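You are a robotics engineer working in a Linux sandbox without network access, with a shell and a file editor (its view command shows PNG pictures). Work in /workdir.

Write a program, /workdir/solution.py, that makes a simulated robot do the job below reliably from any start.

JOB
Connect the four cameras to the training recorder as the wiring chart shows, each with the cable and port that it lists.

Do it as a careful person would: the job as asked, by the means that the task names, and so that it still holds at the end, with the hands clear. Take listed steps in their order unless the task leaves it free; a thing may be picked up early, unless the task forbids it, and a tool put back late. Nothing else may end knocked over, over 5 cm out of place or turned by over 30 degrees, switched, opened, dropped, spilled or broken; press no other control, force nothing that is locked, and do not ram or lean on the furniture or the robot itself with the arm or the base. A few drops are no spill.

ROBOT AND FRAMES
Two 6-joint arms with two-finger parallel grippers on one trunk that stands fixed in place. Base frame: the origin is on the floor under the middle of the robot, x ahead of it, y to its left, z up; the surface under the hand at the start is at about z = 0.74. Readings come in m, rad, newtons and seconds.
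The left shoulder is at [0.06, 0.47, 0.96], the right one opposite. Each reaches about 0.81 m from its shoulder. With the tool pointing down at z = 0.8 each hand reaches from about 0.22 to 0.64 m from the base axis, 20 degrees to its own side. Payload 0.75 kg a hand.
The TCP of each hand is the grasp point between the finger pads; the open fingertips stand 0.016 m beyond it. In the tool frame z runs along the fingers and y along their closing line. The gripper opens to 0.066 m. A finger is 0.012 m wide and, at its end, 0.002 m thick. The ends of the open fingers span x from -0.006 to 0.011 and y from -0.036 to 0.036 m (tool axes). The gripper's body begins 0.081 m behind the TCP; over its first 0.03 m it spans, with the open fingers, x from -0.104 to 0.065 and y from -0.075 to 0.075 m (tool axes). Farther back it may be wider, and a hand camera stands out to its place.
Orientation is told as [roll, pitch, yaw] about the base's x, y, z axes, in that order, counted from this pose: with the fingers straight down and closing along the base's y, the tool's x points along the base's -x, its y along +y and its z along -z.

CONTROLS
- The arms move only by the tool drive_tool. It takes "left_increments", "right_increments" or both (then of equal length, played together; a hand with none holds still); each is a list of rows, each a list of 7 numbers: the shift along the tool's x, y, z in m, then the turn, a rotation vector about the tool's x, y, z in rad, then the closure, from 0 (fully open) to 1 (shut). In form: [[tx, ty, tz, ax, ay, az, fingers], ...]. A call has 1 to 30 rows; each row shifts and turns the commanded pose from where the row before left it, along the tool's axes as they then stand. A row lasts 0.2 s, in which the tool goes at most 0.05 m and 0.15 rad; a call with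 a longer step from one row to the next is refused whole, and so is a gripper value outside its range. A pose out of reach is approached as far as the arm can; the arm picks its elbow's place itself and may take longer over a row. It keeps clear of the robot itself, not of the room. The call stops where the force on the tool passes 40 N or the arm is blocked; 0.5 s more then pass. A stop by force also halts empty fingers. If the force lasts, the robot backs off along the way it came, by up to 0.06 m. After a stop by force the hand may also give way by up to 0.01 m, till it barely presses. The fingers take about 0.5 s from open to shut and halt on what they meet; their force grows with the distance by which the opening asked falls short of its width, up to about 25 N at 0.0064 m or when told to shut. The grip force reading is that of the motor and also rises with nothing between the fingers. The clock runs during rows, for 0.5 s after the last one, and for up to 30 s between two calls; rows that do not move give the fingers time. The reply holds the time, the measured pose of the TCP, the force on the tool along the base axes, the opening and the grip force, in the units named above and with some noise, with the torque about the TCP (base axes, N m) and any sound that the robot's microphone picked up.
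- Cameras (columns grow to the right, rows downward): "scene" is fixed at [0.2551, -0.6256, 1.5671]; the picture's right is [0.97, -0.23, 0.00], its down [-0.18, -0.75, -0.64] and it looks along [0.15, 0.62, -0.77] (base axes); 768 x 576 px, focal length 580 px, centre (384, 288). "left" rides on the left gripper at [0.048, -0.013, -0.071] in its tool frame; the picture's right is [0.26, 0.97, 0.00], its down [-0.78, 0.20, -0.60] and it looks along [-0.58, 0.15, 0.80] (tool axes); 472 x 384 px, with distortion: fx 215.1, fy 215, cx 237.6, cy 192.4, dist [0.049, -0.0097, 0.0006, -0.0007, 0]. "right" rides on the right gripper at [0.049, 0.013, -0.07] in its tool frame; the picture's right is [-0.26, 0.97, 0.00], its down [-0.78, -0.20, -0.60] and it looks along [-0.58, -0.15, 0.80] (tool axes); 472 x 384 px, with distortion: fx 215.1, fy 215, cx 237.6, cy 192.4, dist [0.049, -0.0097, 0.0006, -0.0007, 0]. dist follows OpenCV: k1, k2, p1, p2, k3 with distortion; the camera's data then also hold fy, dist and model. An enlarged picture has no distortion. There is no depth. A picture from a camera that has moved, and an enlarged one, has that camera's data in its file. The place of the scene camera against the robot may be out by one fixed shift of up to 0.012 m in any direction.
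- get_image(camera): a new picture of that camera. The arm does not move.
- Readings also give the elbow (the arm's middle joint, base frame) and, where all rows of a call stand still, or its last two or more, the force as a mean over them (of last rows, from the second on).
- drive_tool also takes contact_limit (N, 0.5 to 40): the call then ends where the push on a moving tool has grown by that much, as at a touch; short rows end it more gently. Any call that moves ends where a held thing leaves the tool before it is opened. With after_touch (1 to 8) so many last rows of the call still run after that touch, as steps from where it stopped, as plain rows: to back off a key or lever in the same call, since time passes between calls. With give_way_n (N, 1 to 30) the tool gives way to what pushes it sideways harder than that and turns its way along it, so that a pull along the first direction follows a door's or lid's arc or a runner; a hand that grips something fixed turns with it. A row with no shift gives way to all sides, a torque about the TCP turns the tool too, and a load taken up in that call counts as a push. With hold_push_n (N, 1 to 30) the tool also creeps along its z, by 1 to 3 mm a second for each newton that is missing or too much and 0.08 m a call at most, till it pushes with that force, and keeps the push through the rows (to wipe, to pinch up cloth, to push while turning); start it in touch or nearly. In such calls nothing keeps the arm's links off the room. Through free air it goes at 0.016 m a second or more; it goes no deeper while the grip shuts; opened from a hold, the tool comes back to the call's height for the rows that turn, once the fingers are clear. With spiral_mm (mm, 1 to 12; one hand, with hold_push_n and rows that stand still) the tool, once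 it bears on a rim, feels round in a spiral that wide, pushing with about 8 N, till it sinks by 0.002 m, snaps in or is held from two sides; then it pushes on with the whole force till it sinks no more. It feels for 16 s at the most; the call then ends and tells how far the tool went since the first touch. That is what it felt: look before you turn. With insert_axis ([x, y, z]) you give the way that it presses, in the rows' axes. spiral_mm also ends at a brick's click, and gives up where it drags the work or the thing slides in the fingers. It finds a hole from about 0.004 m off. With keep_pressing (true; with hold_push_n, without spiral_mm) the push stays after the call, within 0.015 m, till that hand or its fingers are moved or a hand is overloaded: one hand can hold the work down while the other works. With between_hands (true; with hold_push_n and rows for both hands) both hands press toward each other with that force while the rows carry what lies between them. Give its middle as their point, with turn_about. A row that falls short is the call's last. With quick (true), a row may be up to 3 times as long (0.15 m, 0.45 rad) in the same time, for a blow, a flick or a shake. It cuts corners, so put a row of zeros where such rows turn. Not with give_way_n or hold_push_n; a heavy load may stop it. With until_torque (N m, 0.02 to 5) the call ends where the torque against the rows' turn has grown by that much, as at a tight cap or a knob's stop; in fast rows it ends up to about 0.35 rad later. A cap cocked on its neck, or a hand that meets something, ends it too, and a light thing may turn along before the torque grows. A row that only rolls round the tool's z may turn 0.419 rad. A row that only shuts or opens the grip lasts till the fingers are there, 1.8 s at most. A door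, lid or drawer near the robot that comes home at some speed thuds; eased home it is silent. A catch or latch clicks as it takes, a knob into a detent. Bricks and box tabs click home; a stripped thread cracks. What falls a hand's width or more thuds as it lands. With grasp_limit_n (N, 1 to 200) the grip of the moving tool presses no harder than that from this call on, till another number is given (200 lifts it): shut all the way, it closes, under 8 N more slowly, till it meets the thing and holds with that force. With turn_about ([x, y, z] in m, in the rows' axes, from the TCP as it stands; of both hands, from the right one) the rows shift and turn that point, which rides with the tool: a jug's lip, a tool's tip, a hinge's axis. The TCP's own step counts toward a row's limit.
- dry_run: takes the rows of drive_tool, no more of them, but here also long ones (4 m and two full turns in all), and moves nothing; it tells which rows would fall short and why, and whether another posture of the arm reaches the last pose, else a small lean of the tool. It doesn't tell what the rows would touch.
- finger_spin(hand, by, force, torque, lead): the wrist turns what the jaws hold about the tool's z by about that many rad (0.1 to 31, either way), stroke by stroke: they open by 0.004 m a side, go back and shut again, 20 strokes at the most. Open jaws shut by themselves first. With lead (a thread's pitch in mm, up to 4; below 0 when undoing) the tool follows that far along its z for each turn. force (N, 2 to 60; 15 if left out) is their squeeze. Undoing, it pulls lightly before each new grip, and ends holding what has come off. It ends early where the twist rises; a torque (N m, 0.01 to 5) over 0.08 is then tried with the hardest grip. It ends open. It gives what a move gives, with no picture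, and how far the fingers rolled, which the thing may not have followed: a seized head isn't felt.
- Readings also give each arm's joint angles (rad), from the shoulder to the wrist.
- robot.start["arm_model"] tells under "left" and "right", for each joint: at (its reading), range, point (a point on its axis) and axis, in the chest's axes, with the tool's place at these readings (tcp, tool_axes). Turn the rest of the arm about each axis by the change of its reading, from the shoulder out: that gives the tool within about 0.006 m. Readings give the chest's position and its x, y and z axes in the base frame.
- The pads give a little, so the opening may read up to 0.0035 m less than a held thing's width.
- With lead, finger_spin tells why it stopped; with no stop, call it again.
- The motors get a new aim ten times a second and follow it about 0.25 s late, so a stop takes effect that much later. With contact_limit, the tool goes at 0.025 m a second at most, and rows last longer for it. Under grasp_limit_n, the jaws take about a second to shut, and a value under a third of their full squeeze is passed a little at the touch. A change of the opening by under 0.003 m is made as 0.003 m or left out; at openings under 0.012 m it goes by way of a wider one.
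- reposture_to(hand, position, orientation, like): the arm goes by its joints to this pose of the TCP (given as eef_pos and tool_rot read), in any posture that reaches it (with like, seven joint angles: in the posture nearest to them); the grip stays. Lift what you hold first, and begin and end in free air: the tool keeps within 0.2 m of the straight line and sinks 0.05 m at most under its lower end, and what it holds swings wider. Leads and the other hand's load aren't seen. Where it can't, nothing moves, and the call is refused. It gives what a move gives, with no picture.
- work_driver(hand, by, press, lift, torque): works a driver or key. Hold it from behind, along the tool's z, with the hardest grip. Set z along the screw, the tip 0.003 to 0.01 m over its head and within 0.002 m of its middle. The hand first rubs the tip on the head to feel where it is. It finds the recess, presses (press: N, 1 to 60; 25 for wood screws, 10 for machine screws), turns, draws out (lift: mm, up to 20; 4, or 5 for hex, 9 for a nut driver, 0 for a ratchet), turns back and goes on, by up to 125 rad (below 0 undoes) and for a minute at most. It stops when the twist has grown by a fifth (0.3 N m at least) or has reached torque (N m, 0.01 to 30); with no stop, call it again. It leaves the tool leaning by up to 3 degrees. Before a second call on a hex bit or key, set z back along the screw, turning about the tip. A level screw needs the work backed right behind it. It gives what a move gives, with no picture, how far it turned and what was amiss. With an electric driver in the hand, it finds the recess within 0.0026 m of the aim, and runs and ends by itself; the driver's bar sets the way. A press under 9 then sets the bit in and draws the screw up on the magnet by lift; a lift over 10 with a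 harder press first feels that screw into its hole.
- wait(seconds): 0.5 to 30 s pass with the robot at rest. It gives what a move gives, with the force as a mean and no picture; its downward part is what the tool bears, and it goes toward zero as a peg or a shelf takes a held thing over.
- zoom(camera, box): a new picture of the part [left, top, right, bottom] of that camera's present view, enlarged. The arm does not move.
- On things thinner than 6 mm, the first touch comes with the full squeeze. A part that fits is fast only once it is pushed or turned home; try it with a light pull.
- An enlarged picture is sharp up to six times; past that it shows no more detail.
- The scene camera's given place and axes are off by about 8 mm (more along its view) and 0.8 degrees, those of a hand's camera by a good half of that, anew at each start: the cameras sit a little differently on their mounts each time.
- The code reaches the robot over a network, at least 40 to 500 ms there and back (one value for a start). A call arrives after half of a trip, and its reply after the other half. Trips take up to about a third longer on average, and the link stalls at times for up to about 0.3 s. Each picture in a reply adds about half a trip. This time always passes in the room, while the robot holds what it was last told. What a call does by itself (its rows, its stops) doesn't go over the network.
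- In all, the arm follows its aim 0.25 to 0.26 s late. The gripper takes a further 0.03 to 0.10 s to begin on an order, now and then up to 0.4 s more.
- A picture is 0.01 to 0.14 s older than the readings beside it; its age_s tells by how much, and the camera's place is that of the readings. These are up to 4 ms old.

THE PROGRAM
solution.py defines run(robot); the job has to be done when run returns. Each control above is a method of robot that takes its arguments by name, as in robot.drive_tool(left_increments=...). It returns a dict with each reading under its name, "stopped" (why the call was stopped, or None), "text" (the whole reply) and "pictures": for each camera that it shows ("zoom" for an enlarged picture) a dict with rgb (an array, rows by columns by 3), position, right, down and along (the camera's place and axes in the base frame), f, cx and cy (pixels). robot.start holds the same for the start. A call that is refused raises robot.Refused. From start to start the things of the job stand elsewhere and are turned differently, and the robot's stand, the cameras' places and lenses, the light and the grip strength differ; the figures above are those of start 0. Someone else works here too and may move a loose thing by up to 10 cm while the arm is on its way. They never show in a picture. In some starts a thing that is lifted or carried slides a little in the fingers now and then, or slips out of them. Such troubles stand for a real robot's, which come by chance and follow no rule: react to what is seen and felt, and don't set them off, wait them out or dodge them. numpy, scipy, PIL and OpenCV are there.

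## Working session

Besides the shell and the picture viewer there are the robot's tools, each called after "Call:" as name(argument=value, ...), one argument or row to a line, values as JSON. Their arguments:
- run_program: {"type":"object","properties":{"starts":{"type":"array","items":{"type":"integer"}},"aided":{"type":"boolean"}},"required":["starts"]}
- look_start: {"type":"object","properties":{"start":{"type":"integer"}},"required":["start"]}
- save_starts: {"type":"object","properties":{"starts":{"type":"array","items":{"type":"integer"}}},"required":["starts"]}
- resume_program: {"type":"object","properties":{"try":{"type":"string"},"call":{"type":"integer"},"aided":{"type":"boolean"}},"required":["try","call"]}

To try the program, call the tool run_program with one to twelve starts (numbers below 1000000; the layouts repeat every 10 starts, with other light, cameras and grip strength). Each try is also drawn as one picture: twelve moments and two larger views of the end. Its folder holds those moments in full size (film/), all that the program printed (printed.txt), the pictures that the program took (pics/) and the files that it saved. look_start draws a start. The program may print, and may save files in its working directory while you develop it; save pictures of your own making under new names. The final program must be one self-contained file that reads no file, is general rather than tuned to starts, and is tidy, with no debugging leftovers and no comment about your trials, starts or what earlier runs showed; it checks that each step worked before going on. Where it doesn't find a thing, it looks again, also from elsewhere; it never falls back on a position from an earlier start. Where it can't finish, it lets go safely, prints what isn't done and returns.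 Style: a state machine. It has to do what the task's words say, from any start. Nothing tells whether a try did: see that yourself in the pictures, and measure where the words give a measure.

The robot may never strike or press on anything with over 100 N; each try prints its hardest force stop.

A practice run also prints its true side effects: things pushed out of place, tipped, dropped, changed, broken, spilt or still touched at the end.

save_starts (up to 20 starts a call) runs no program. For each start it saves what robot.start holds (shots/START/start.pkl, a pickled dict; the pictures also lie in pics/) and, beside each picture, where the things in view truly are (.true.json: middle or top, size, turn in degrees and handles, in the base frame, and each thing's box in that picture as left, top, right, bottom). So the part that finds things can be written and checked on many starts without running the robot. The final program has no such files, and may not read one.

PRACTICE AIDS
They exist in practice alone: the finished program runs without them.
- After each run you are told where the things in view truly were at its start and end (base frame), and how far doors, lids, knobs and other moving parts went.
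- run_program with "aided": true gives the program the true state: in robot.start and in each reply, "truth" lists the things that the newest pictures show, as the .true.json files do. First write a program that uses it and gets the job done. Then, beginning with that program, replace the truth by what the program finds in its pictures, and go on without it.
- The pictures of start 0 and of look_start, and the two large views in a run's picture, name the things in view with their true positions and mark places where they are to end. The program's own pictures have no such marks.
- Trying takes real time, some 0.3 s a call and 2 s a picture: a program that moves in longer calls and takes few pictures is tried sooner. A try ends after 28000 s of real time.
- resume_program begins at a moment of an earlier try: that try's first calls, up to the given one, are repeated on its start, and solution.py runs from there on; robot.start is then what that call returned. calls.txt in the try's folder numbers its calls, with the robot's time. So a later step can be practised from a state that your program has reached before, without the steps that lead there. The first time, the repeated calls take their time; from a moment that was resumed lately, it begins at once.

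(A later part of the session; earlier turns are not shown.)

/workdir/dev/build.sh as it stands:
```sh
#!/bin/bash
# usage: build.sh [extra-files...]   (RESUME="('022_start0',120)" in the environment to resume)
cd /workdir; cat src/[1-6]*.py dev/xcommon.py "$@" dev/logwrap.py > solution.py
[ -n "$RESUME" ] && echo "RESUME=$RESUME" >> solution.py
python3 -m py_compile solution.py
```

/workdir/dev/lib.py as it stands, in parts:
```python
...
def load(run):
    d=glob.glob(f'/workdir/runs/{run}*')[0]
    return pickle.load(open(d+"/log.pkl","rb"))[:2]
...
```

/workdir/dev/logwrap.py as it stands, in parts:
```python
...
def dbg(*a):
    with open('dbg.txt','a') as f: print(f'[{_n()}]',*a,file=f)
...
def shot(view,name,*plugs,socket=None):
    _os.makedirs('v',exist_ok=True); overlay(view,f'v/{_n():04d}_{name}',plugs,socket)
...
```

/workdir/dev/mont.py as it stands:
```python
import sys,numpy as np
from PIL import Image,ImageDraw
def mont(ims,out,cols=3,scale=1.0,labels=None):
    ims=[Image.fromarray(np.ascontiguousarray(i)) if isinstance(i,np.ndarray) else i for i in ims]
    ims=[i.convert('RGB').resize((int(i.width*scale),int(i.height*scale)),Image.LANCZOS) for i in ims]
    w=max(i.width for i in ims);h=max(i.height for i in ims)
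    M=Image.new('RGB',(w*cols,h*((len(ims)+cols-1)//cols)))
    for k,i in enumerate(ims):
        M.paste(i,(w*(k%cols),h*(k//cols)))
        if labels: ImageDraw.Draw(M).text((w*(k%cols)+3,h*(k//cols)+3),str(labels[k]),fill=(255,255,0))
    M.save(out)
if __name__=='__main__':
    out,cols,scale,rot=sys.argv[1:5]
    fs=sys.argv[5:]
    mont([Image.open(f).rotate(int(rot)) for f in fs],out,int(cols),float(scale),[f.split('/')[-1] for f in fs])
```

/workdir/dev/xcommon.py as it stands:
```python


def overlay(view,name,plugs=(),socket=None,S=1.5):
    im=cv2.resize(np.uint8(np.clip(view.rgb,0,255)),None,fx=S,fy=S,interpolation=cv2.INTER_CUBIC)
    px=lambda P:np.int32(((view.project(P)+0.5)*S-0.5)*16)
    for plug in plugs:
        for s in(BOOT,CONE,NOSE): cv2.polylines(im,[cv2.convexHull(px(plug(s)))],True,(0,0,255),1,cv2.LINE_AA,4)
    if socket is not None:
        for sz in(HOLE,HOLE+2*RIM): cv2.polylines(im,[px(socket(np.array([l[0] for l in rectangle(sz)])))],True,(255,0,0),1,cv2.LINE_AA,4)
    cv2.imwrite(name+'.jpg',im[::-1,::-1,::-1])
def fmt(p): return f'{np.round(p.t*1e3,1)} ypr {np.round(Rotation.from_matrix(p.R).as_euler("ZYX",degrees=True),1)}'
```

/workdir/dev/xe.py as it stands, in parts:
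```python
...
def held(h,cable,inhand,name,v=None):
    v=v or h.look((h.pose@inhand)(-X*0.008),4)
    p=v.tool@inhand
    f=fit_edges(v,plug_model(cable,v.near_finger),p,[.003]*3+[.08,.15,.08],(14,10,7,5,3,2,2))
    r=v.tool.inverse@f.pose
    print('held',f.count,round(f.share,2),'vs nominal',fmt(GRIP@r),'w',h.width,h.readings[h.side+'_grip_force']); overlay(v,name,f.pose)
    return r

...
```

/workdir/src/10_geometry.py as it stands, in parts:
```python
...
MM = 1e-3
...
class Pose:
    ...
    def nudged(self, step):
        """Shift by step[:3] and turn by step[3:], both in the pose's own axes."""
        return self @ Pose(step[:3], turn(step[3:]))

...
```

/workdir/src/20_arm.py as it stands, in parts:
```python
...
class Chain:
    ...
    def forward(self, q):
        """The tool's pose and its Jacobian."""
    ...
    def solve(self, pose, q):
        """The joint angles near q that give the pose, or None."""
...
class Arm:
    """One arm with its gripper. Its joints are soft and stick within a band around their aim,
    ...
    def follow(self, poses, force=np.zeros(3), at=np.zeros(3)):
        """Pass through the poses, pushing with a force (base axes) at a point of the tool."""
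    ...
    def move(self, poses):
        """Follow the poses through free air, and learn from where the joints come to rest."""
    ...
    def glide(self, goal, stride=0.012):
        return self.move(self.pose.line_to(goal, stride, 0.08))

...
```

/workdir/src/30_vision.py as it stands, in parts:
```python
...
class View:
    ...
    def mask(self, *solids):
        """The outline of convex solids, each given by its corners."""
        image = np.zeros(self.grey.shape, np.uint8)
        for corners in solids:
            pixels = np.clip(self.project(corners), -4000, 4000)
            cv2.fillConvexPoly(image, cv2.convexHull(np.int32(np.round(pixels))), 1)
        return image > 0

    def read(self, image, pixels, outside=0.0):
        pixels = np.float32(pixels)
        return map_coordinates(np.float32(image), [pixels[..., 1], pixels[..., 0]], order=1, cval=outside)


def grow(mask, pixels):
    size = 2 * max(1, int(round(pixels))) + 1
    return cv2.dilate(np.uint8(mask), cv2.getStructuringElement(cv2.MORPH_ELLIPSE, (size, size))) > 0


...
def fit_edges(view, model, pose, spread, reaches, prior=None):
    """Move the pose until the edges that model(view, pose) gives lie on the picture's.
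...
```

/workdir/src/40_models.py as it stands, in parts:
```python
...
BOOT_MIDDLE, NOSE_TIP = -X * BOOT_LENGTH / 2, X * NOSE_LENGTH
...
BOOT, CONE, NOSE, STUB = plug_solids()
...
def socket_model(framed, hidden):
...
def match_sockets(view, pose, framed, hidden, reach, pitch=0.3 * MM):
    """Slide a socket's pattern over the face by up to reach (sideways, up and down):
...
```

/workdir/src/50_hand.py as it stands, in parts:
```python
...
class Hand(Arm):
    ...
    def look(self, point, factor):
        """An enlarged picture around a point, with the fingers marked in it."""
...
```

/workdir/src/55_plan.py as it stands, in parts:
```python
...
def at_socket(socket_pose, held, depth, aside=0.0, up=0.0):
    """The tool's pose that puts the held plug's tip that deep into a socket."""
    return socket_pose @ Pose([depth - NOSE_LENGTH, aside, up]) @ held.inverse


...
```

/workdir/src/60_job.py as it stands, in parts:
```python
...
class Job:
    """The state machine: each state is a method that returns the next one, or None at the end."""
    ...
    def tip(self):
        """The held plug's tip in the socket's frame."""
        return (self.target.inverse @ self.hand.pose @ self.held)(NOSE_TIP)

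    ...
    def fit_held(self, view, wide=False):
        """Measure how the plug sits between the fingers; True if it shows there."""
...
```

```bash
cd /workdir && ls runs/022_start0/v | grep -E "stuck|released|align" | tr '\n' ' '; nproc; free -g | head -2
```

```text
0073_align.jpg 0075_align.jpg 0077_align.jpg 0090_released.jpg 0118_align.jpg 0120_align.jpg 0122_align.jpg 0131_stuck.jpg 0135_align.jpg 0137_align.jpg 0139_align.jpg 0148_stuck.jpg 0152_align.jpg 0154_align.jpg 0156_align.jpg 0171_released.jpg 0193_align.jpg 0195_align.jpg 0197_align.jpg 0210_released.jpg 0253_align.jpg 0255_align.jpg 0257_align.jpg 0266_stuck.jpg 0270_align.jpg 0272_align.jpg 0274_align.jpg 0283_stuck.jpg 0287_align.jpg 0289_align.jpg 0291_align.jpg 0300_stuck.jpg 0326_align.jpg 0328_align.jpg 0330_align.jpg 0344_released.jpg 0365_align.jpg 0367_align.jpg 0369_align.jpg 0378_stuck.jpg 0382_align.jpg 0384_align.jpg 0386_align.jpg 0395_stuck.jpg 0399_align.jpg 0401_align.jpg 0403_align.jpg 0412_stuck.jpg 0438_align.jpg 0440_align.jpg 0442_align.jpg 0451_stuck.jpg 0455_align.jpg 0457_align.jpg 0459_align.jpg 0468_stuck.jpg 0472_align.jpg 0474_align.jpg 0476_align.jpg 0485_stuck.jpg 0512_align.jpg 0514_align.jpg 0516_align.jpg 0525_stuck.jpg 0529_align.jpg 0531_align.jpg 0533_align.jpg 0542_stuck.jpg 0546_align.jpg 0548_align.jpg 0550_align.jpg 0559_stuck.jpg 0586_align.jpg 0588_align.jpg 0590_align.jpg 0599_stuck.jpg 0603_align.jpg 0605_align.jpg 0607_align.jpg 0616_stuck.jpg 0620_align.jpg 0622_align.jpg 0624_align.jpg 0633_stuck.jpg 0660_align.jpg 0662_align.jpg 0664_align.jpg 0678_released.jpg 0721_align.jpg 0723_align.jpg 0725_align.jpg 0739_released.jpg 2
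               total        used        free      shared  buff/cache   available
Mem:               3           0           3           0           0           3
```

```bash
cd /workdir && V=runs/022_start0/v && python3 dev/mont.py /tmp/m.png 3 0.8 0 $V/0077_align.jpg $V/0090_released.jpg $V/0197_align.jpg $V/0266_stuck.jpg $V/0283_stuck.jpg $V/0257_align.jpg
```

```text
(no output)
```

View /tmp/m.png

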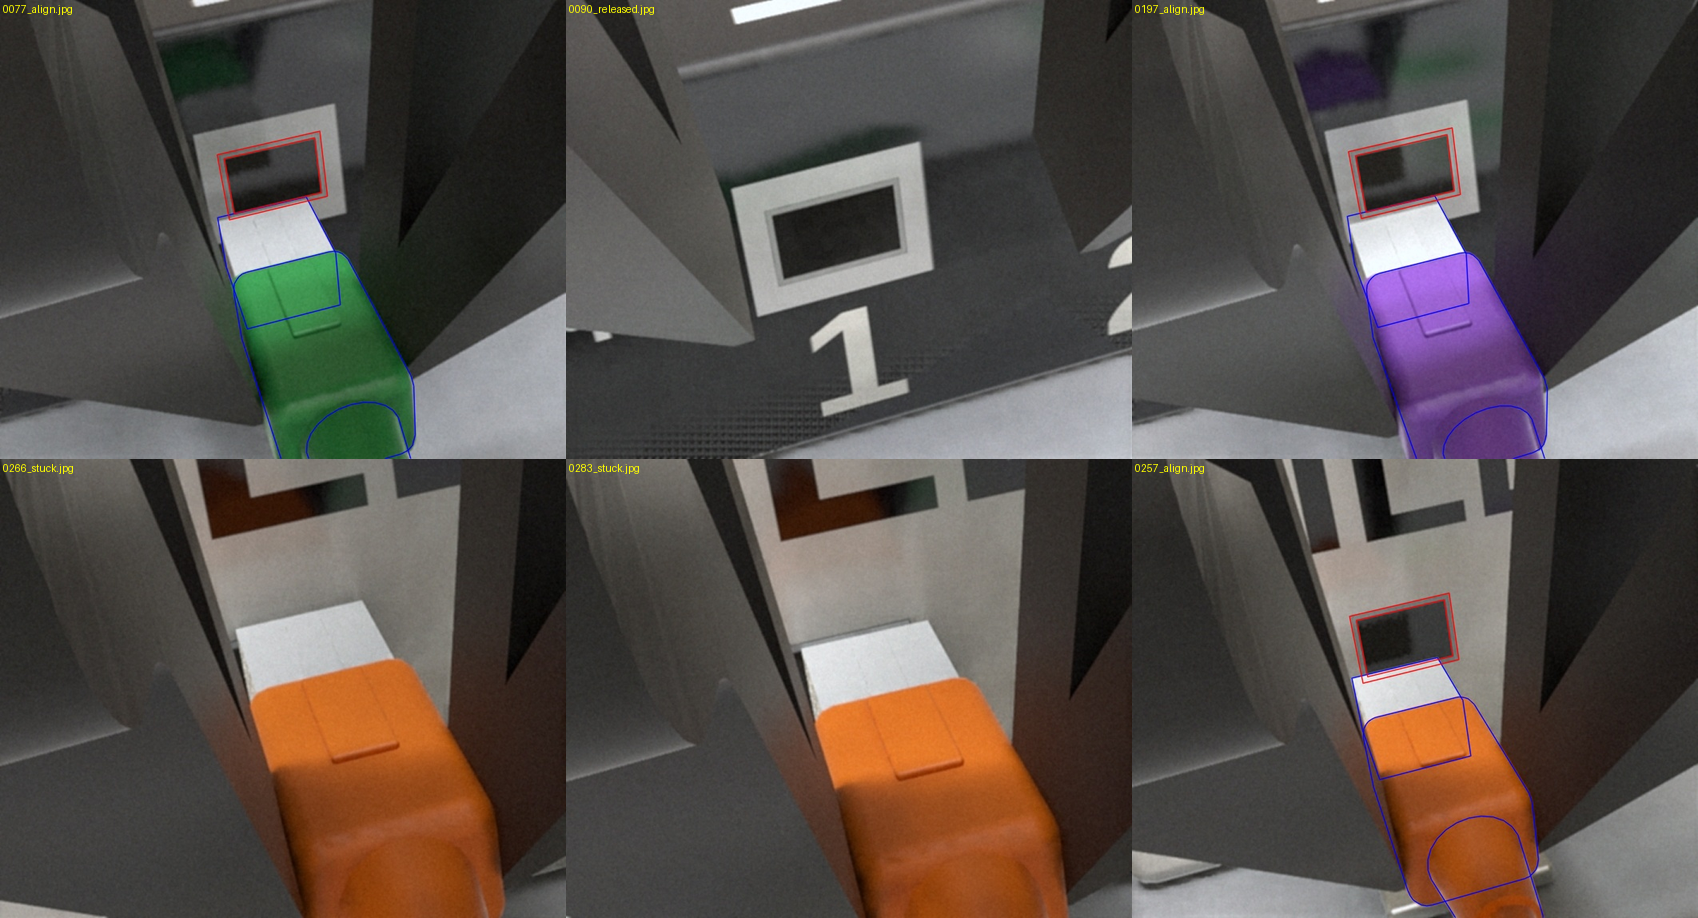

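```bash
cd /workdir && ls -t dev | head -50 | tr '\n' ' '; echo; for d in runs/0*; do echo -n "$d:$(wc -l < $d/calls.txt) "; done; echo; grep -n -E "##|enter|before|seat|eased|text" runs/022_start0/dbg.txt | grep -v -- "--" | cut -c1-110 | sed -n '85,260p' | sed 's/^[0-9]*://' | tr '\n' ';' | sed 's/  */ /g'
```

```text
lib.py build.sh xcommon.py logwrap.py e16.py a18.py e15.py src_ctx2 a17.py e14.py a12.py e13.py e12.py e11.py e10.py e9.py a16.py a15.py a14.py a13.py e8.py e7head.py e7.py xe.py plot.py e6.py a11.py a10.py e5.py a9.py a8.py a7.py a6.py a5.py a4.py a3.py a2.py vis0.py e4.py e3.py e2.py explib.py a1.py kin.py mont.py e1.py 
runs/002_start1: runs/003_start0:21 runs/004_start0:192 runs/005_start5:32 runs/006_start0:32 runs/007_start0:80 runs/008_start0:328 runs/009_start0:46 runs/010_start0:110 runs/011_start0:59 runs/012_start0:63 runs/013_start0:65 runs/014_start0:164 runs/015_start0:328 runs/016_start0:204 runs/017_start1:39 runs/018_start1:8 runs/019_start1:8 runs/020_start1:51 runs/021_start11:53 runs/021_start22:53 runs/021_start35:51 runs/022_start0:742 
[374] enter [ 2.1 -0.5 1.6];[375] enter [ 2. -0.7 1.4];[376] enter [2.2 0. 1.4];[377] enter [ 1.4 -1.6 1.5];[378] ## not entered;[389] before [-1.8 0.5 0.5];[390] enter [ 1.4 -1.2 0.7];[391] enter [ 2. -0.6 0.6];[392] enter [ 1.1 -1.9 1.8];[393] enter [ 2.3 -0.3 0.5];[394] enter [ 1. -0.4 1.6];[395] ## not entered;[406] before [-0.8 0.2 0.9];[407] enter [ 0.6 -2. 0.8];[408] enter [ 0.2 -2.6 0.6];[409] enter [-0.2 -2.4 -0.3];[410] enter [ 1.1 -1.8 0.5];[411] enter [ 0.4 -3.1 0.8];[412] ## not entered;[414] ## lay down [ 270. -160. 745.5] ypr [-90. 0. 0.];[424] ## pick the orange cable's camera right (25, 0, 0) direct [ 0.307 -0.177] -48 -15.7;[445] before [-1. -1.5 0. ];[446] enter [ 1.4 -1.1 0.8];[447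] enter [1.9 0.6 0.2];[448] enter [ 1.2 -0.8 0.2];[449] enter [ 2. -0.1 0.9];[450] enter [ 1.7 -0.5 2. ];[451] ## not entered;[462] before [-1.4 -0.5 0.4];[463] enter [ 1.9 -0.8 1.1];[464] enter [2.8 0.3 0.6];[465] enter [ 1.8 -0.9 1. ];[466] enter [ 2.3 -0.3 1.1];[467] enter [ 1.1 -1.6 1.5];[468] ## not entered;[479] before [-0.2 -0.5 0.6];[480] enter [ 1. -0.3 0.6];[481] enter [1.9 0.4 0.9];[482] enter [ 0.9 -0.6 -0.7];[483] enter [ 0.9 -0.9 0.4];[484] enter [ 2. -0.2 2.2];[485] ## not entered;[487] ## lay down [ 370. -240. 745.5] ypr [-45. 0. 0.];[497] ## pick the orange cable's camera right (25, 0, 0) direct [ 0.383 -0.235] -32 -17.6;[519] before [-2.5 -0.7 0.2];[520] enter [ 0.9 -0.9 1.5];[521] enter [2.1 0. 1.2];[522] enter [ 2.2 -0.4 1.2];[523] enter [ 2.4 -0. 1. ];[524] enter [ 1.7 -0.4 1.8];[525] ## not entered;[536] before [-2.2 -1.4 -0.6];[537] enter [ 1.9 -0.6 0.2];[538] enter [1.6 0.3 2.2];[539] enter [ 1.1 -0.3 1.9];[540] enter [2.6 0.3 1.2];[541] enter [ 1.4 -0.6 1.4];[542] ## not entered;[553] before [-2.9 1.2 -0.2];[554] enter [ 1.7 -2.4 1.5];[555] enter [ 2.8 -0.5 0.5];[556] enter [ 1.5 -2.7 1.7];[557] enter [ 2.3 -0.7 0.7];[558] enter [ 1.8 -2.6 2.1];[559] ## not entered;[561] ## lay down [ 390. -240. 745.5] ypr [-30. 0. 0.];[571] ## pick the orange cable's camera right (25, 0, 0) direct [ 0.402 -0.231] -20 -18.1;[593] before [-1.7 0.8 0.3];[594] enter [ 1.8 -0.9 1.3];[595] enter [ 2.3 -0.2 0.3];[596] enter [1.7 0.4 1.6];[597] enter [ 1.6 -0.4 0.9];[598] enter [ 1.4 -1. 2.3];[599] ## not entered;[610] before [-2.1 0.4 -0.2];[611] enter [ 1.4 -1.3 0.7];[612] enter [ 1.9 -1. 0.6];[613] enter [ 1.5 -1.1 0.7];[614] enter [ 2.4 -0.4 0.8];[615] enter [ 1.8 -0.6 1.4];[616] ## not entered;[627] before [-3.3 -0.7 -0.7];[628] enter [2.4 0.1 1.4];[629] enter [ 2.2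 -0.4 1. ];[630] enter [ 2.4 -0.5 1.8];[631] enter [ 2. -0.6 0.5];[632] enter [ 2. -1.1 2.5];[633] ## not entered;[635] ## lay down [ 410. -240. 745.5] ypr [-15. 0. 0.];[645] ## pick the orange cable's camera right (25, 0, 0) direct [ 0.416 -0.234] -16 -18.4;[667] before [-3.7 -0.6 -0.7];[668] enter [ 2.2 -0.5 1.4];[669] enter [3. 0.3 1.1];[670] seat 10 [5.4 0.3 1.4] [-12.4, -3.8, 2.7] None;[671] seat 15 [8.2 0.4 1.1] [-14.3, -0.9, 2.3] None;[672] seat 20 [10.4 0.3 1.1] [-20.6, -3.3, 6.5] None;[673] [text] heard: snap;[673] seat 25 [13.9 0.3 1.2] [-20.4, -0.7, 3.2] None;[674] eased [14. 0.5 1.2];[675] ## seated [13.7 0.6 0.7];[684] ## pick the red cable's recorder port left (25, 0, 0) relay [0.268 0.141] -124 -2.7;[695] ## lay down [270. -40. 745.5] ypr [-90. 0. 0.];[706] ## pick the red cable's recorder port right (17, 0, 0) direct [ 0.277 -0.056] -88 -6.0;[728] before [-1.9 0.9 -1.4];[729] enter [ 1.6 -2.7 -1.9];[730] enter [ 4.5 -0.4 -0.5];[731] seat 10 [ 6.5 -0.6 -0.7] [-16.7, -8.9, 0.9] None;[732] seat 15 [ 8.9 -0.9 -0.8] [-22.4, -8.4, 1.9] None;[733] seat 20 [12.5 -0.6 -0.6] [-23.4, -5.1, 3.5] None;[734] [text] heard: snap;[734] seat 25 [15.4 -0.9 -0.8] [-33.1, -9.3, 5.0] None;[735] eased [15. -0.4 -0.8];[736] ## seated [14.4 -0.2 -0.8];bash: runs/002_start1/calls.txt: No such file or directory
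```

```bash
cd /workdir && grep -E -- "-- survey" runs/022_start0/dbg.txt | tr '\n' ';'; sed -n 1,36p runs/022_start0/dbg.txt | cut -c1-220; cat dev/e16.py | head -40
```

```text
[54] -- survey t 93 cpu 6;[91] -- survey t 147 cpu 7;[100] -- survey t 165 cpu 8;[172] -- survey t 305 cpu 10;[211] -- survey t 361 cpu 12;[234] -- survey t 399 cpu 13;[308] -- survey t 560 cpu 16;[345] -- survey t 617 cpu 17;[420] -- survey t 775 cpu 19;[493] -- survey t 930 cpu 22;[567] -- survey t 1081 cpu 24;[641] -- survey t 1232 cpu 26;[679] -- survey t 1285 cpu 27;[701] -- survey t 1322 cpu 28;[740] -- survey t 1385 cpu 29;[0] -- calibrate t 0 cpu 0
[4] calibrated left [-0.799 -0.199  3.135] [1.006 1.008 0.986]
[8] calibrated right [0.983 7.878 3.005] [1.039 1.007 0.955]
[8] -- read_chart t 14 cpu 1
[10] chart right [-100.698   20.839  143.511   -1.255] [2.694 2.675 2.643 2.622]
[13] chart left [ 22.186 142.725  -1.306] [1.273 0.988 0.939 0.682]
[13] -- find_devices t 26 cpu 2
[15] far 0.3 ["the red cable's camera"]
[16] far 0.3 ["the red cable's camera", "the green cable's camera"]
[18] far 0.04 ["the green cable's camera", "the green cable's recorder port"]
[19] far 0.04 ["the orange cable's recorder port", "the red cable's recorder port", "the purple cable's recorder port", "the green cable's recorder port"]
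[22] far -0.3 ["the orange cable's camera"]
[23] far -0.3 []
[25] far -0.1 ["the orange cable's recorder port", "the green cable's recorder port", "the red cable's recorder port", "the purple cable's recorder port"]
[26] far -0.1 ["the orange cable's camera", "the orange cable's recorder port", "the red cable's recorder port"]
[29] far 0.2 ["the red cable's camera", "the green cable's camera"]
[30] far 0.2 ["the green cable's camera"]
[30] no route [317.3 208.7 940.4] ypr [178.   44.  177.8] [259.1 432.8 949.9] ypr [180.  44. 180.]
[33] far -0.2 []
[34] far -0.2 ["the orange cable's camera"]
[34] no route [ 315.7 -206.7  956.5] ypr [179.7  44.8 178.1] [ 258.2 -434.   951.5] ypr [180.  44. 180.]
[37] far 0.01 []
[38] far 0.01 []
[38] -- measure_sockets t 65 cpu 5
[41] near right [("the orange cable's camera", '[ 461.8 -271.5  770.9] ypr [-0.4 -0.7  0.6]')]
[43] near right [("the orange cable's recorder port", '[460.3 -90.9 772.8] ypr [-0.2 -0.5  0.9]'), ("the red cable's recorder port", '[460.6 -55.3 773.2] ypr [-0.3 -0.4  0.8]')]
[45] near right [("the orange cable's recorder port", '[460.5 -89.2 771.8] ypr [-0.5 -0.5  0.5]'), ("the green cable's recorder port", '[460.8  17.2 773.3] ypr [ 0.1 -0.6  1. ]'), ("the red cable's recorder port", '[460.
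[48] near left []
[50] near left [("the green cable's camera", '[461.8 186.5 773.1] ypr [-1.  -0.8 -0.6]')]
[52] near left [("the purple cable's recorder port", '[459.2 -29.6 777. ] ypr [-1.5 -1.7 -1.1]'), ("the green cable's recorder port", '[460.7   5.9 775.9] ypr [-1.4 -1.3 -1.1]')]
[54] near left [("the red cable's recorder port", '[461.6 -65.8 776.6] ypr [-1.3 -1.5 -1.1]'), ("the orange cable's recorder port", '[ 460.2 -101.3  777.7] ypr [-1.5 -1.8 -1.1]'), ("the purple cable's recorder port", '[4
[54] -- survey t 93 cpu 6
[56] survey left 0.11 [('purple', 0.92, 0.259, -0.059, 92), ('orange', 0.94, 0.399, 0.086, -88), ('orange', 0.91, 0.438, 0.105, -96), ('green', 0.93, 0.356, -0.052, 88), ('red', 0.95, 0.258, 0.135, -108)]
[58] survey left -0.11 [('purple', 0.92, 0.308, -0.052, 96), ('green', 0.94, 0.408, -0.05, 88), ('green', 0.93, 0.358, -0.048, 88)]
[58] -- approach t 99 cpu 6
[59] ## pick the green cable's recorder port right (25, 0, 0) direct [ 0.408 -0.05 ] 88 -10.2
def run(robot):
    rd=dict(robot.start); L,R=Hand(robot,'left',rd),Hand(robot,'right',rd)
    def go(h,p):
        if h.chain.posture(p) is None: print('no posture',fmt(p)); return
        h.drive(h.chain.swing(h.aim,p,0.035),rest=2)
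    park=lambda h:tool_pose([.24,.26*h.sign,1.08],0,3*DEG)
    go(R,park(R))
    cables=None; out=[]
    for h in (L,R):
        s=h.sign
        go(h,tool_pose([.33,.12*s,.9],0,-10*DEG))
        h.measure_band()
        print('cal',h.calibrate(),h.offset*1e3,h.white,'band',h.band*1e3)
        got=[]
        for dz in (.05,-.02,.12):
            P=np.array([.7,0,.96+dz]); go(h,h.vantage(P,.48,88*DEG,0))
            v=h.look(P-Z*.04,1.5); rows,sl=chart_rows(v); print('chart',np.array([r[1] for r in rows])/DEG,'slant',np.array(sl)/DEG)
            if sl: h.correct(-Z*np.median(sl))
            got+=[r for r in rows if all(abs(wrap(r[1]-q[1]))>10*DEG for q in got)]
            if len(got)==4: break
        if len(got)==4 and not cables: cables=[Cable(k,r,[q[1] for q in got]) for k,r in enumerate(got)]
        socks=[x for c in cables for x in c.sockets]; seen={}
        for y in (.04,.3):
            P=np.array([.49,y*s,.78]); go(h,h.vantage(P,.34,57*DEG))
            for dy in (-.08,.08):
                v=h.look(P+Y*dy,2.4); out.append(('far',h.side,v))
                f=identify_sockets(v,socks,[Pose([x,y*s+dy,SOCKET_Z]) for x in (.44,.49,.54)],(.16,.04)); seen.update(f)
                print('far',[socks.index(k) for k,p in f.items()])
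        for k,p in seen.items():
            g=h.vantage(p.t,.15,50*DEG,p.heading)
            if h.chain.posture(g) is None: print('skip',socks.index(k)); continue
            go(h,g); v=h.look(p.t+Z*(-.008 if k.framed else .012),2.6); out.append(('near',h.side,v))
            f=identify_sockets(v,socks,[p],(.05,.035))
            print('near',socks.index(k),fmt(f[k]) if k in f else None)
        go(h,park(h))
        for y in (.0,.3):
            v=h.look(np.array([.32,y*s,.74]),2.4); out.append(('over',h.side,v))
            for c in cables:
                for sc,p in find_plugs(v,c): print('plug',round(c.hue/DEG),round(sc,2),np.round(p(-X*.01)[:2],3),round(p.heading/DEG))
```

```bash
cd /workdir && cat > dev/e17.py <<'EOF'

_fit=Job.fit_held
def _align(self):
    hand, socket = self.hand, self.pick.socket
    for gap, aside, reach in ((28, 6, 14), (17, 5, 8), (9, 4, 4)):
        hand.glide(at_socket(self.target, self.held, -gap * MM, -aside * MM * hand.sign, -3 * MM))
        view = hand.look(((hand.pose @ self.held).t + self.target.t) / 2, 3.4)
        if gap>10: self.fit_held(view)
        plug = view.tool @ self.held
        hidden = view.fingers | grow(view.mask(plug(NOSE), plug(BOOT)) | view.coloured & (view.saturation > 0.3), 3)
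        places = match_sockets(view, self.target, socket.framed, hidden, [14 * MM] * 2)
        fit = fit_edges(view, socket_model(socket.framed, hidden), places[0][1],[8 * MM] * 3 + [0.015] * 3, (6, 4, 3, 2))
        dbg('socket', fit.count, round(fit.share, 2), fmt(fit.pose)); self.target=fit.pose
    return self.enter
def _enter(self):
    hand=self.hand; tip=self.held(NOSE_TIP)
    at=lambda d,a=0,u=0: at_socket(self.target,self.held,d*MM,a*MM,u*MM)
    T=lambda: np.round(self.tip()*1e3,1)
    k=0
    for a,u in OFFS:
        hand.move([at(-6,a,u),at(-4,a,u),at(-2,a,u)]); t0=T()
        hand.follow([at(0,a,u),at(2,a,u)]); t1=T()
        hand.follow([at(4,a,u),at(6,a,u)]); t2=T()
        dbg('peck',a,u,t0,t1,t2,hand.readings[hand.side+'_ft_force'])
        if k%3==0:
            v=hand.look(self.target.t,5); shot(v,'peck',v.tool@self.held,socket=self.target)
        k+=1
        p=self.tip()*1e3
        hand.follow([at(p[0]-1,p[1],p[2]),at(-3,p[1],p[2])])
    hand.glide(at(-17,-5*hand.sign,-3)); v=hand.look(self.target.t,3.4); self.fit_held(v)
    return None
Job.align=_align; Job.enter=_enter
OFFS=[(0,0),(0,0),(0,0),(0,1),(0,-1),(0,2),(0,-2),(1,0),(-1,0),(2,0),(-2,0),(0,3),(0,-3),(1,1),(-1,1),(1,-1),(-1,-1),(0,0),(0,1),(0,-1),(0,0)]
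EOF
RESUME="('022_start0',54)" dev/build.sh dev/e17.py
```

```text
(no output)
```

Call:
resume_program(
  try="runs/022_start0",
  call=54,
)

```text
start 0: the program ran to its end; ended at 260 s after 116 calls; force stops 0; side effects: cw green cable b is still touched; picture: runs/023_start0/film.png
truly, at the start (base frame, m): red network cable middle [0.344, 0.314, 0.743]; red plug middle [0.255, 0.158, 0.745], turned 163.0 degrees; red plug middle [0.3, 0.13, 0.745], turned 163.0 degrees; green network cable middle [0.372, -0.231, 0.743]; green plug middle [0.349, -0.048, 0.745], turned -2.0 degrees; green plug middle [0.397, -0.049, 0.745], turned -2.0 degrees; orange network cable middle [0.412, 0.3, 0.745]; orange plug middle [0.391, 0.109, 0.745], turned 179.0 degrees; orange plug middle [0.431, 0.128, 0.745], turned 174.0 degrees; purple network cable middle [0.288, -0.235, 0.743]; purple plug middle [0.254, -0.055, 0.745], turned 4.0 degrees; purple plug middle [0.302, -0.051, 0.745], turned 4.0 degrees
truly, at the end (base frame, m): red network cable middle [0.344, 0.314, 0.743]; red plug middle [0.255, 0.158, 0.745], turned 163.0 degrees; red plug middle [0.3, 0.13, 0.745], turned 163.0 degrees; green network cable middle [0.336, -0.109, 0.746]; green plug middle [0.33, 0.062, 0.745], turned -9.0 degrees; green plug middle [0.424, 0.019, 0.767], turned -90.0 degrees; orange network cable middle [0.412, 0.3, 0.745]; orange plug middle [0.391, 0.109, 0.745], turned 179.0 degrees; orange plug middle [0.431, 0.128, 0.745], turned 174.0 degrees; purple network cable middle [0.286, -0.235, 0.743]; purple plug middle [0.254, -0.055, 0.745], turned 4.0 degrees; purple plug middle [0.302, -0.051, 0.745], turned -2.0 degrees
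```

```bash
cd /workdir; grep -E "peck|socket|held|text" runs/023_start0/dbg.txt | cut -c1-140; V=runs/023_start0/v; python3 dev/mont.py /tmp/m.png 4 0.6 0 $V/*peck.jpg
```

```text
[70] held 121 0.65 [-1.5 -0.2  1. ] ypr [-0.4 -0.7 -1.3] w 0.0129
[73] held 101 0.98 [ 0.1 -0.5 -0. ] ypr [ 0.5 -1.9 -0.7] w 0.0129
[73] socket 146 1.0 [462.2  16.6 771.4] ypr [-0.2 -1.3  0.7]
[75] held 113 1.0 [-0.1 -0.5  0. ] ypr [ 0.3 -1.5 -1.2] w 0.0129
[75] socket 114 1.0 [463.2  16.2 771.3] ypr [-0.3 -0.4  0.7]
[77] socket 99 1.0 [463.4  16.2 771. ] ypr [-0.3 -0.4  0.6]
[80] peck 0 0 [-1.   1.3 -1.6] [ 1.1 -0.8 -2. ] [ 4.1 -0.4 -0.9] [-11.4, -17.4, 3.3]
[85] peck 0 0 [-4.2 -0.9 -2.1] [2.3 3.5 5. ] [2.7 5.1 4.5] [-15.7, -19.7, 2.5]
[89] peck 0 0 [-1.4  2.1 -0. ] [ 1.9  0.1 -0.5] [2.9 1.7 0.9] [-12.8, -15.6, 2.0]
[93] peck 0 1 [-2.  -1.6  3.2] [2.3 2.6 0.8] [ 2.8  4.1 -0.1] [-10.3, -11.9, 3.3]
[98] peck 0 -1 [ -4.   -0.9 -12.7] [ -1.6  -1.9 -13.7] [ 2.6  0.9 -6.3] [-9.8, -13.1, 0.3]
[102] peck 0 2 [ -5.3  -2.8 -13.3] [ 1.  -3.4 -2.4] [ 2.8 -0.2  3. ] [-8.2, -9.2, -3.4]
[106] peck 0 -2 [-2.3 -2.1  1.3] [2.7 3.8 6.6] [2.7 6.5 6.1] [-15.0, -19.6, 2.6]
[111] peck 1 0 [-1.7  1.6 -0.9] [ 2.   1.  -0.5] [2.7 1.9 1. ] [-14.5, -20.4, 0.5]
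[115] peck -1 0 [ -2.6  -3.9 -10.7] [ 0.6 -2.6 -6.7] [ 2.8 -1.3 -2.6] [-4.3, -5.9, -0.4]
[119] peck 2 0 [-2.1  2.5 -0.9] [-0.4  1.7 -0.2] [2.5 4.3 4.8] [-15.8, -21.2, 2.7]
[124] peck -2 0 [-4.8 -5.4 -9.7] [2.4 0.1 3.9] [2.6 1.7 6.4] [-12.6, -15.6, -2.1]
[128] peck 0 3 [-1.9  1.2  6.3] [ 2.5  2.6 10.5] [ 2.7  6.3 15.3] [-16.8, -22.0, 0.3]
[132] peck 0 -3 [0.1 4.3 7.3] [ 1.5 -0.1 -2.3] [ 3.9  1.  -1.9] [-15.9, -22.2, 5.6]
[137] peck 1 1 [ -4.4  -4.  -12.9] [2.9 0.6 0.8] [2.7 4.7 5. ] [-12.4, -16.2, -2.7]
[141] peck -1 1 [-1.4 -1.  -1.2] [ 1.2 -1.2  0.8] [2.6 1.1 5. ] [-10.9, -13.6, -2.9]
[145] peck 1 -1 [-1.   3.7  6.9] [2.1 2.1 3. ] [2.5 3.2 1.9] [-15.5, -20.4, 3.2]
[150] peck -1 -1 [ -5.1  -6.1 -15.1] [ 2.4  0.2 -0.4] [2.6 5.3 8.6] [-14.4, -18.6, -1.6]
[154] peck 0 0 [-1.   2.6  3.8] [2.5 1.6 6.3] [ 2.6  5.7 10.6] [-14.2, -19.2, -0.1]
[158] peck 0 1 [-1.3  2.   3.2] [2.  0.6 5.2] [2.8 3.  8.5] [-13.9, -18.0, 0.1]
[163] peck 0 -1 [-1.3 -0.3  2.1] [2.8 1.7 5.5] [2.9 4.8 4.3] [-17.6, -21.1, 2.5]
[167] peck 0 0 [ -4.6  -2.8 -10.8] [ 1.7 -1.5 -4. ] [2.5 0.2 1.1] [-15.1, -20.7, -3.8]
[170] held 89 0.99 [-0.8 -0.4  0.5] ypr [ 0.  -1.2 -0.4] w 0.0129
```

View /tmp/m.png

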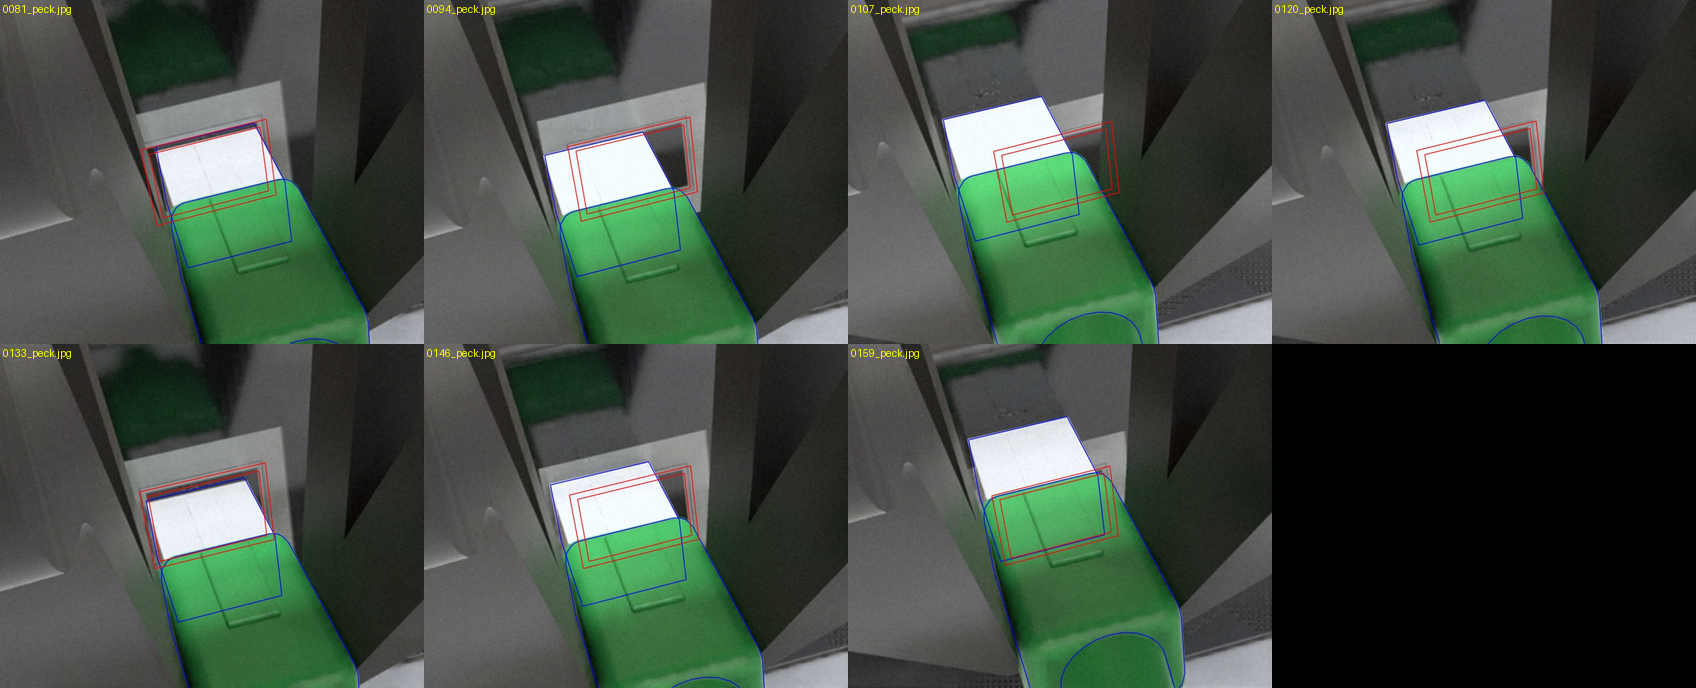

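```bash
cd /workdir && cat > dev/jd.py <<'EOF'
exec(open('/workdir/dev/lib.py').read())
def joint_data(run,side,prefix=None):
    """per drive call of that side: index, aim joints per row, final q, force"""
    start,log=load(run)
    if prefix: log=load(prefix[0])[1][:prefix[1]]+log
    rd=dict(start); a=Arm(None,side,rd); aim=a.pose; out=[]; qa=a.joints
    for i,(n,_,k,r) in enumerate(log):
        if n=='zoom': continue
        rd.update(r); rows=k.get(side+'_increments')
        A=[]
        for row in rows or []:
            aim=aim.nudged(np.array(row[:6])); s=a.chain.solve(aim,qa)
            if s is None: s=a.chain.solve(aim,a.joints)
            qa=s if s is not None else qa; A.append(qa)
        if r.get('stopped'): aim=a.pose
        if rows: out.append(dict(i=i+1,A=np.array(A),q=a.joints,F=np.array(r[side+'_ft_force']),M=np.array(r[side+'_moment']),J=a.chain.forward(a.joints)[1],t=r['time_s'],stopped=r.get('stopped'),pose=a.pose,w=a.width))
    return out
if __name__=='__main__':
    D=joint_data('023_start0','right',('022_start0',54))
    np.set_printoptions(precision=0,suppress=True,linewidth=220,formatter={'float':lambda x:f'{x:4.0f}'})
    prev=None
    for d in D:
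        if 70<d['i']<125:
            tau=d['J'].T@np.r_[d['F'],d['M']]
            print(d['i'],'dq',(d['q']-prev['q'])*1e3,'daim',(d['A'][-1]-prev['A'][-1])*1e3,'lastaim',(d['A'][-1]-d['A'][max(-3,-len(d['A']))])*1e3,'lead',(d['A'][-1]-d['q'])*1e3,'tau*10',tau*10)
        prev=d
    print(np.round(D[-5]['q'],2).tolist()); print((D[-5]['J'][:3]*1e3))
EOF
python3 dev/jd.py
```

```text
71 dq [ 303  191 -410 -951  315 2434] daim [ 306  224 -412 -949  301 2432] lastaim [  -0   25    4   -9  -27   16] lead [   2    7    0   -6  -11    7] tau*10 [ -11    2   29    2   25    0]
72 dq [  -4   68 -105   10   13  -27] daim [ -11   62  -97   16   11  -30] lastaim [  -6   31  -44    5    3  -13] lead [  -5    1    8    0  -14    4] tau*10 [ -18   20   53    3   37   -0]
74 dq [ -32   26  -47   21   35  -27] daim [ -30   33  -59   17   44  -25] lastaim [ -12   17  -30    9   23  -13] lead [  -2    8   -4   -4   -4    6] tau*10 [  -8   20   51    4   36   -0]
76 dq [ -10   16  -34   14   14  -25] daim [ -11   16  -34   17    9  -32] lastaim [ -11   16  -34   17    9  -32] lead [  -3    8   -4   -1   -9   -1] tau*10 [ -11   22   54    4   38   -1]
78 dq [ -15    6  -15    5   -2  -29] daim [ -16   -2   -6    8   -1  -26] lastaim [  -3    5   -9    2    3   -6] lead [  -4    0    5    3   -7    1] tau*10 [ -15   20   52    3   38    0]
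79 dq [  -9   -1   -1   19   -1   -5] daim [  -6    2  -10   13    8   -8] lastaim [  -3   42  -10    2    3   -5] lead [  -0    3   -5   -3    1   -2] tau*10 [  -3   12   31    3   21    0]
80 dq [  -3    7  -18    1    9  -10] daim [  -6   10  -19    4    7  -11] lastaim [  -6    5  -10    8    4   -6] lead [  -3    6   -6   -0   -1   -2] tau*10 [ -10   14   47    3   36   -0]
82 dq [  14  -15   45   -6  -19   19] daim [  19  -58   58  -15  -25   29] lastaim [   9  -14   28   -6  -10   16] lead [   3  -37    6   -9   -6    8] tau*10 [  13   -9  -51   -2  -41    0]
83 dq [  -2   -2   -7   -0    7    2] daim [  -7   39  -19    8   11   -8] lastaim [  -3    4   -9    2    3   -5] lead [  -3    3   -5   -2   -2   -2] tau*10 [  -7   24   52    4   36   -0]
84 dq [  -4   13  -49    1   24  -14] daim [  -5   13  -42   -1   20  -14] lastaim [  -3    5  -10    8    4   -6] lead [  -4    3    1   -3   -6   -1] tau*10 [ -10   27   56    6   39    1]
85 dq [   0    9  -18    4   10  -11] daim [  -6   10  -19    4    7  -11] lastaim [  -3    5  -22    8   11   -5] lead [ -10    3    0   -4   -9   -1] tau*10 [   4   25   59    8   43   -1]
86 dq [  12    1   -5  -10    8   13] daim [  24  -46   14   -8    6   19] lastaim [   7  -48   34   -4  -15   12] lead [   1  -44   19   -2  -12    6] tau*10 [  24   -4  -48    0  -44   -0]
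87 dq [  -8   -8   35    4  -20    2] daim [ -12   27   24    1  -19    2] lastaim [  -3    5   -9    2    3   -5] lead [  -2   -9    9   -5  -11    6] tau*10 [ -14   20   43    2   31   -0]
88 dq [  -5   -2    9   -7  -11   -1] daim [  -6   -3    8   -6   -9   -3] lastaim [  -3   42  -22    8   10   -9] lead [  -3   -9    8   -4   -9    5] tau*10 [ -10   20   36    2   23   -0]
89 dq [  -2    4  -15    9    8  -10] daim [  -6    9  -19    4    7  -11] lastaim [  -3    5   -9    2    3   -5] lead [  -7   -4    4   -9  -10    3] tau*10 [   5   21   49    6   34   -1]
90 dq [  11  -22   42  -20  -24   25] daim [  21  -53   42  -12  -14   26] lastaim [   7  -48   23   -4  -15   13] lead [   3  -35    3   -1    0    4] tau*10 [  15    2  -32   -0  -31   -1]
91 dq [  -4   -6   10    4    3   -5] daim [  -9   33   -4    6    2   -5] lastaim [  -3    4   -9    2    3   -5] lead [  -2    4  -11   -0   -1    4] tau*10 [  -3   20   45    4   33   -0]
92 dq [  -5   28  -48   13   14   -7] daim [  -5   32  -50   14   23  -13] lastaim [  -3    5   -9    2    3   -5] lead [  -2    9  -12    1    8   -2] tau*10 [ -12   24   55    4   39   -0]
93 dq [  -0   18  -36   10   27  -17] daim [  -6   10  -20    4    7  -11] lastaim [  -3   15  -21    8    3   -5] lead [  -8    1    4   -5  -11    4] tau*10 [   5   10   36    5   31   -1]
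95 dq [  14    1   19  -14  -10   30] daim [  23  -14   23  -11   -7   25] lastaim [   7  -12   23   -4   -8   13] lead [   2  -13    7   -2   -8   -0] tau*10 [   6  -16  -35   -3  -25   -0]
96 dq [  -6   -1   24    0  -12   -2] daim [ -11   -2   16    3  -10   -2] lastaim [  -3    5   -9    2    3   -5] lead [  -3  -15   -1    0   -6    0] tau*10 [ -10   16   27    1   19    0]
97 dq [  -6   -2    8    1  -13  -12] daim [  -8  -10    3    4   -5  -14] lastaim [  -3   14  -21    8   10   -5] lead [  -5  -22   -6    3    2   -2] tau*10 [   1   24   19    3    7   -0]
98 dq [  -5    1  -29   10   17  -19] daim [  -6   10  -20    4    7  -11] lastaim [  -3   15  -10    8    3   -5] lead [  -6  -14    3   -3   -8    6] tau*10 [  -1   27   46    5   30   -0]
99 dq [  10    0   36  -12  -25   29] daim [  20  -19   48  -16  -27   32] lastaim [   7  -11   22   -4   -8   12] lead [   4  -33   15   -7  -10    9] tau*10 [  11   -8  -45   -2  -36   -0]
100 dq [  -1  -11    8    4    7   -6] daim [  -8   -6   -9   10   18  -13] lastaim [  -3    4   -9    2    3   -5] lead [  -3  -28   -3   -2    1    2] tau*10 [   2   33   29    5   10    0]
101 dq [  -6   -6  -22   -5   24   -9] daim [  -6  -11  -21   -4   21   -9] lastaim [  -3   15   -9    8    3   -5] lead [  -2  -32   -2   -1   -2    2] tau*10 [   1   36   29    5   10   -0]
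102 dq [  -3   -1  -19   15    8  -10] daim [  -6   10  -19    4    7  -11] lastaim [  -3   15  -10    2   10   -5] lead [  -5  -21   -3  -12   -3    2] tau*10 [   6   40   44    8   22   -1]
103 dq [  11  -14   36  -17  -13   19] daim [  19  -34   56  -14  -21   27] lastaim [   7  -11   23   -4   -8   13] lead [   3  -41   16   -9  -11   10] tau*10 [  14   -8  -50   -2  -41    0]
104 dq [  -2   -3    7   -2   -9    5] daim [  -7   22  -18    5    1   -3] lastaim [  -3    5   -9    2    3   -6] lead [  -2  -16   -8   -2   -1    2] tau*10 [  -0   27   28    4   15   -0]
105 dq [  -2    8  -31    2    1   -8] daim [  -5   28  -24    3   -3  -11] lastaim [  -3    5   -9    2   10   -5] lead [  -5    3   -1   -1   -5   -1] tau*10 [ -10   17   49    3   37   -0]
106 dq [  -1    7  -15   12    3  -14] daim [  -6   10  -19    4    7  -11] lastaim [  -3    5   -9    2   10   -5] lead [ -10    6   -5   -9   -1    3] tau*10 [   1   23   58    7   42    0]
108 dq [  12    2  -26   -6   31    6] daim [  25  -19    2   -5   18   15] lastaim [   7  -21   35   -4  -15   16] lead [   3  -15   23   -8  -14   12] tau*10 [   4  -22  -35   -4  -22   -0]
109 dq [  -7   -1   47   -5  -29   15] daim [ -13    1   29   -0  -24    4] lastaim [  -3    4   -9    2    3   -6] lead [  -3  -14    5   -4   -9    1] tau*10 [ -11   27   42    2   26   -1]
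110 dq [  -7   -0   -1    1   -8  -13] daim [  -6   10   -6    2   -1  -11] lastaim [  -3   14  -21    2   10   -5] lead [  -2   -4   -1   -3   -3    2] tau*10 [ -12   20   45    4   31    1]
111 dq [  -1    3  -12    5    9  -10] daim [  -6   10  -20    4    7  -11] lastaim [  -3    5  -10    2    3   -5] lead [  -7    2   -9   -4   -5    1] tau*10 [  -6   38   67    7   45    0]
112 dq [  10    0   14  -11   -0   20] daim [  20  -30   49  -13  -17   26] lastaim [   7  -11   22   -4  -15   12] lead [   3  -28   26   -6  -21    8] tau*10 [  14  -16  -42   -2  -32    0]
113 dq [  -6   -0   25    1  -19   -0] daim [ -10    3    5    4   -4   -3] lastaim [  -3    4   -9    2    3   -5] lead [  -1  -25    6   -3   -7    5] tau*10 [  -3   29   36    4   18   -1]
114 dq [  -4   -1  -12    3    4   -8] daim [  -4    1  -17    4    9  -10] lastaim [  -3   15   -9    2    3   -5] lead [  -2  -23    1   -1   -3    3] tau*10 [ -11   28   35    2   19    0]
115 dq [  -1   -1  -10   -3    5   -3] daim [  -6    9  -19    4    7  -11] lastaim [  -3   15  -10    2    3   -5] lead [  -7  -13   -7    5   -1   -4] tau*10 [  -2   18   25    3   17   -0]
116 dq [   9   -1   36   -2  -21   20] daim [  19  -28   57  -16  -27   30] lastaim [   7  -11   22  -10   -8   13] lead [   4  -39   13   -8   -7    6] tau*10 [  19   -4  -47   -0  -40    1]
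117 dq [   1   -0  -40    4   28  -11] daim [  -5   20  -42   11   26  -12] lastaim [  -3    5   -9    2    3   -5] lead [  -2  -19   11   -2   -9    4] tau*10 [  -7   28   44    4   27   -0]
118 dq [  -3    0   -3    1    1   -2] daim [  -7    9  -14    4    4   -7] lastaim [  -3    5   -9    2    3   -5] lead [  -6   -9   -0    1   -7   -1] tau*10 [  -5   17   28    2   18   -0]
119 dq [  -4    1  -21   11    9  -15] daim [  -6   10  -20    4    7  -11] lastaim [  -3    5  -10    2    4   -6] lead [  -8   -1    1   -6   -9    3] tau*10 [  -1   26   63    7   46   -1]
121 dq [  11    1   13   -8    5   16] daim [  22  -31   38  -10   -5   22] lastaim [   7  -21   35   -4  -15   12] lead [   3  -34   25   -8  -19    9] tau*10 [  14   -8  -39   -1  -33    0]
122 dq [  -6  -11   57  -11  -38   14] daim [ -13   -3   32   -0  -24    3] lastaim [  -3    5   -9    2    3   -6] lead [  -4  -26    0    3   -5   -2] tau*10 [  -5   43   42    5   18   -1]
123 dq [ -10   -3  -43   23   20  -22] daim [  -8   -1  -42   15   18  -17] lastaim [  -3   15  -10    2    3   -5] lead [  -2  -24    2   -5   -7    3] tau*10 [  -6   30   38    3   20   -1]
124 dq [  -1    1  -12   10    8  -10] daim [  -6    9  -19    4    6  -11] lastaim [  -3    5  -22    8   10   -5] lead [  -7  -15   -5  -11   -9    2] tau*10 [   4   44   61    9   36   -1]
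[1.03, 1.0, 0.95, -0.41, 0.99, 1.28]
[[-484  -96 -153 -144  -62    0]
 [ 370 -159 -254   58 -187   -0]
 [   0 -606 -321  -62  -29    0]]
```

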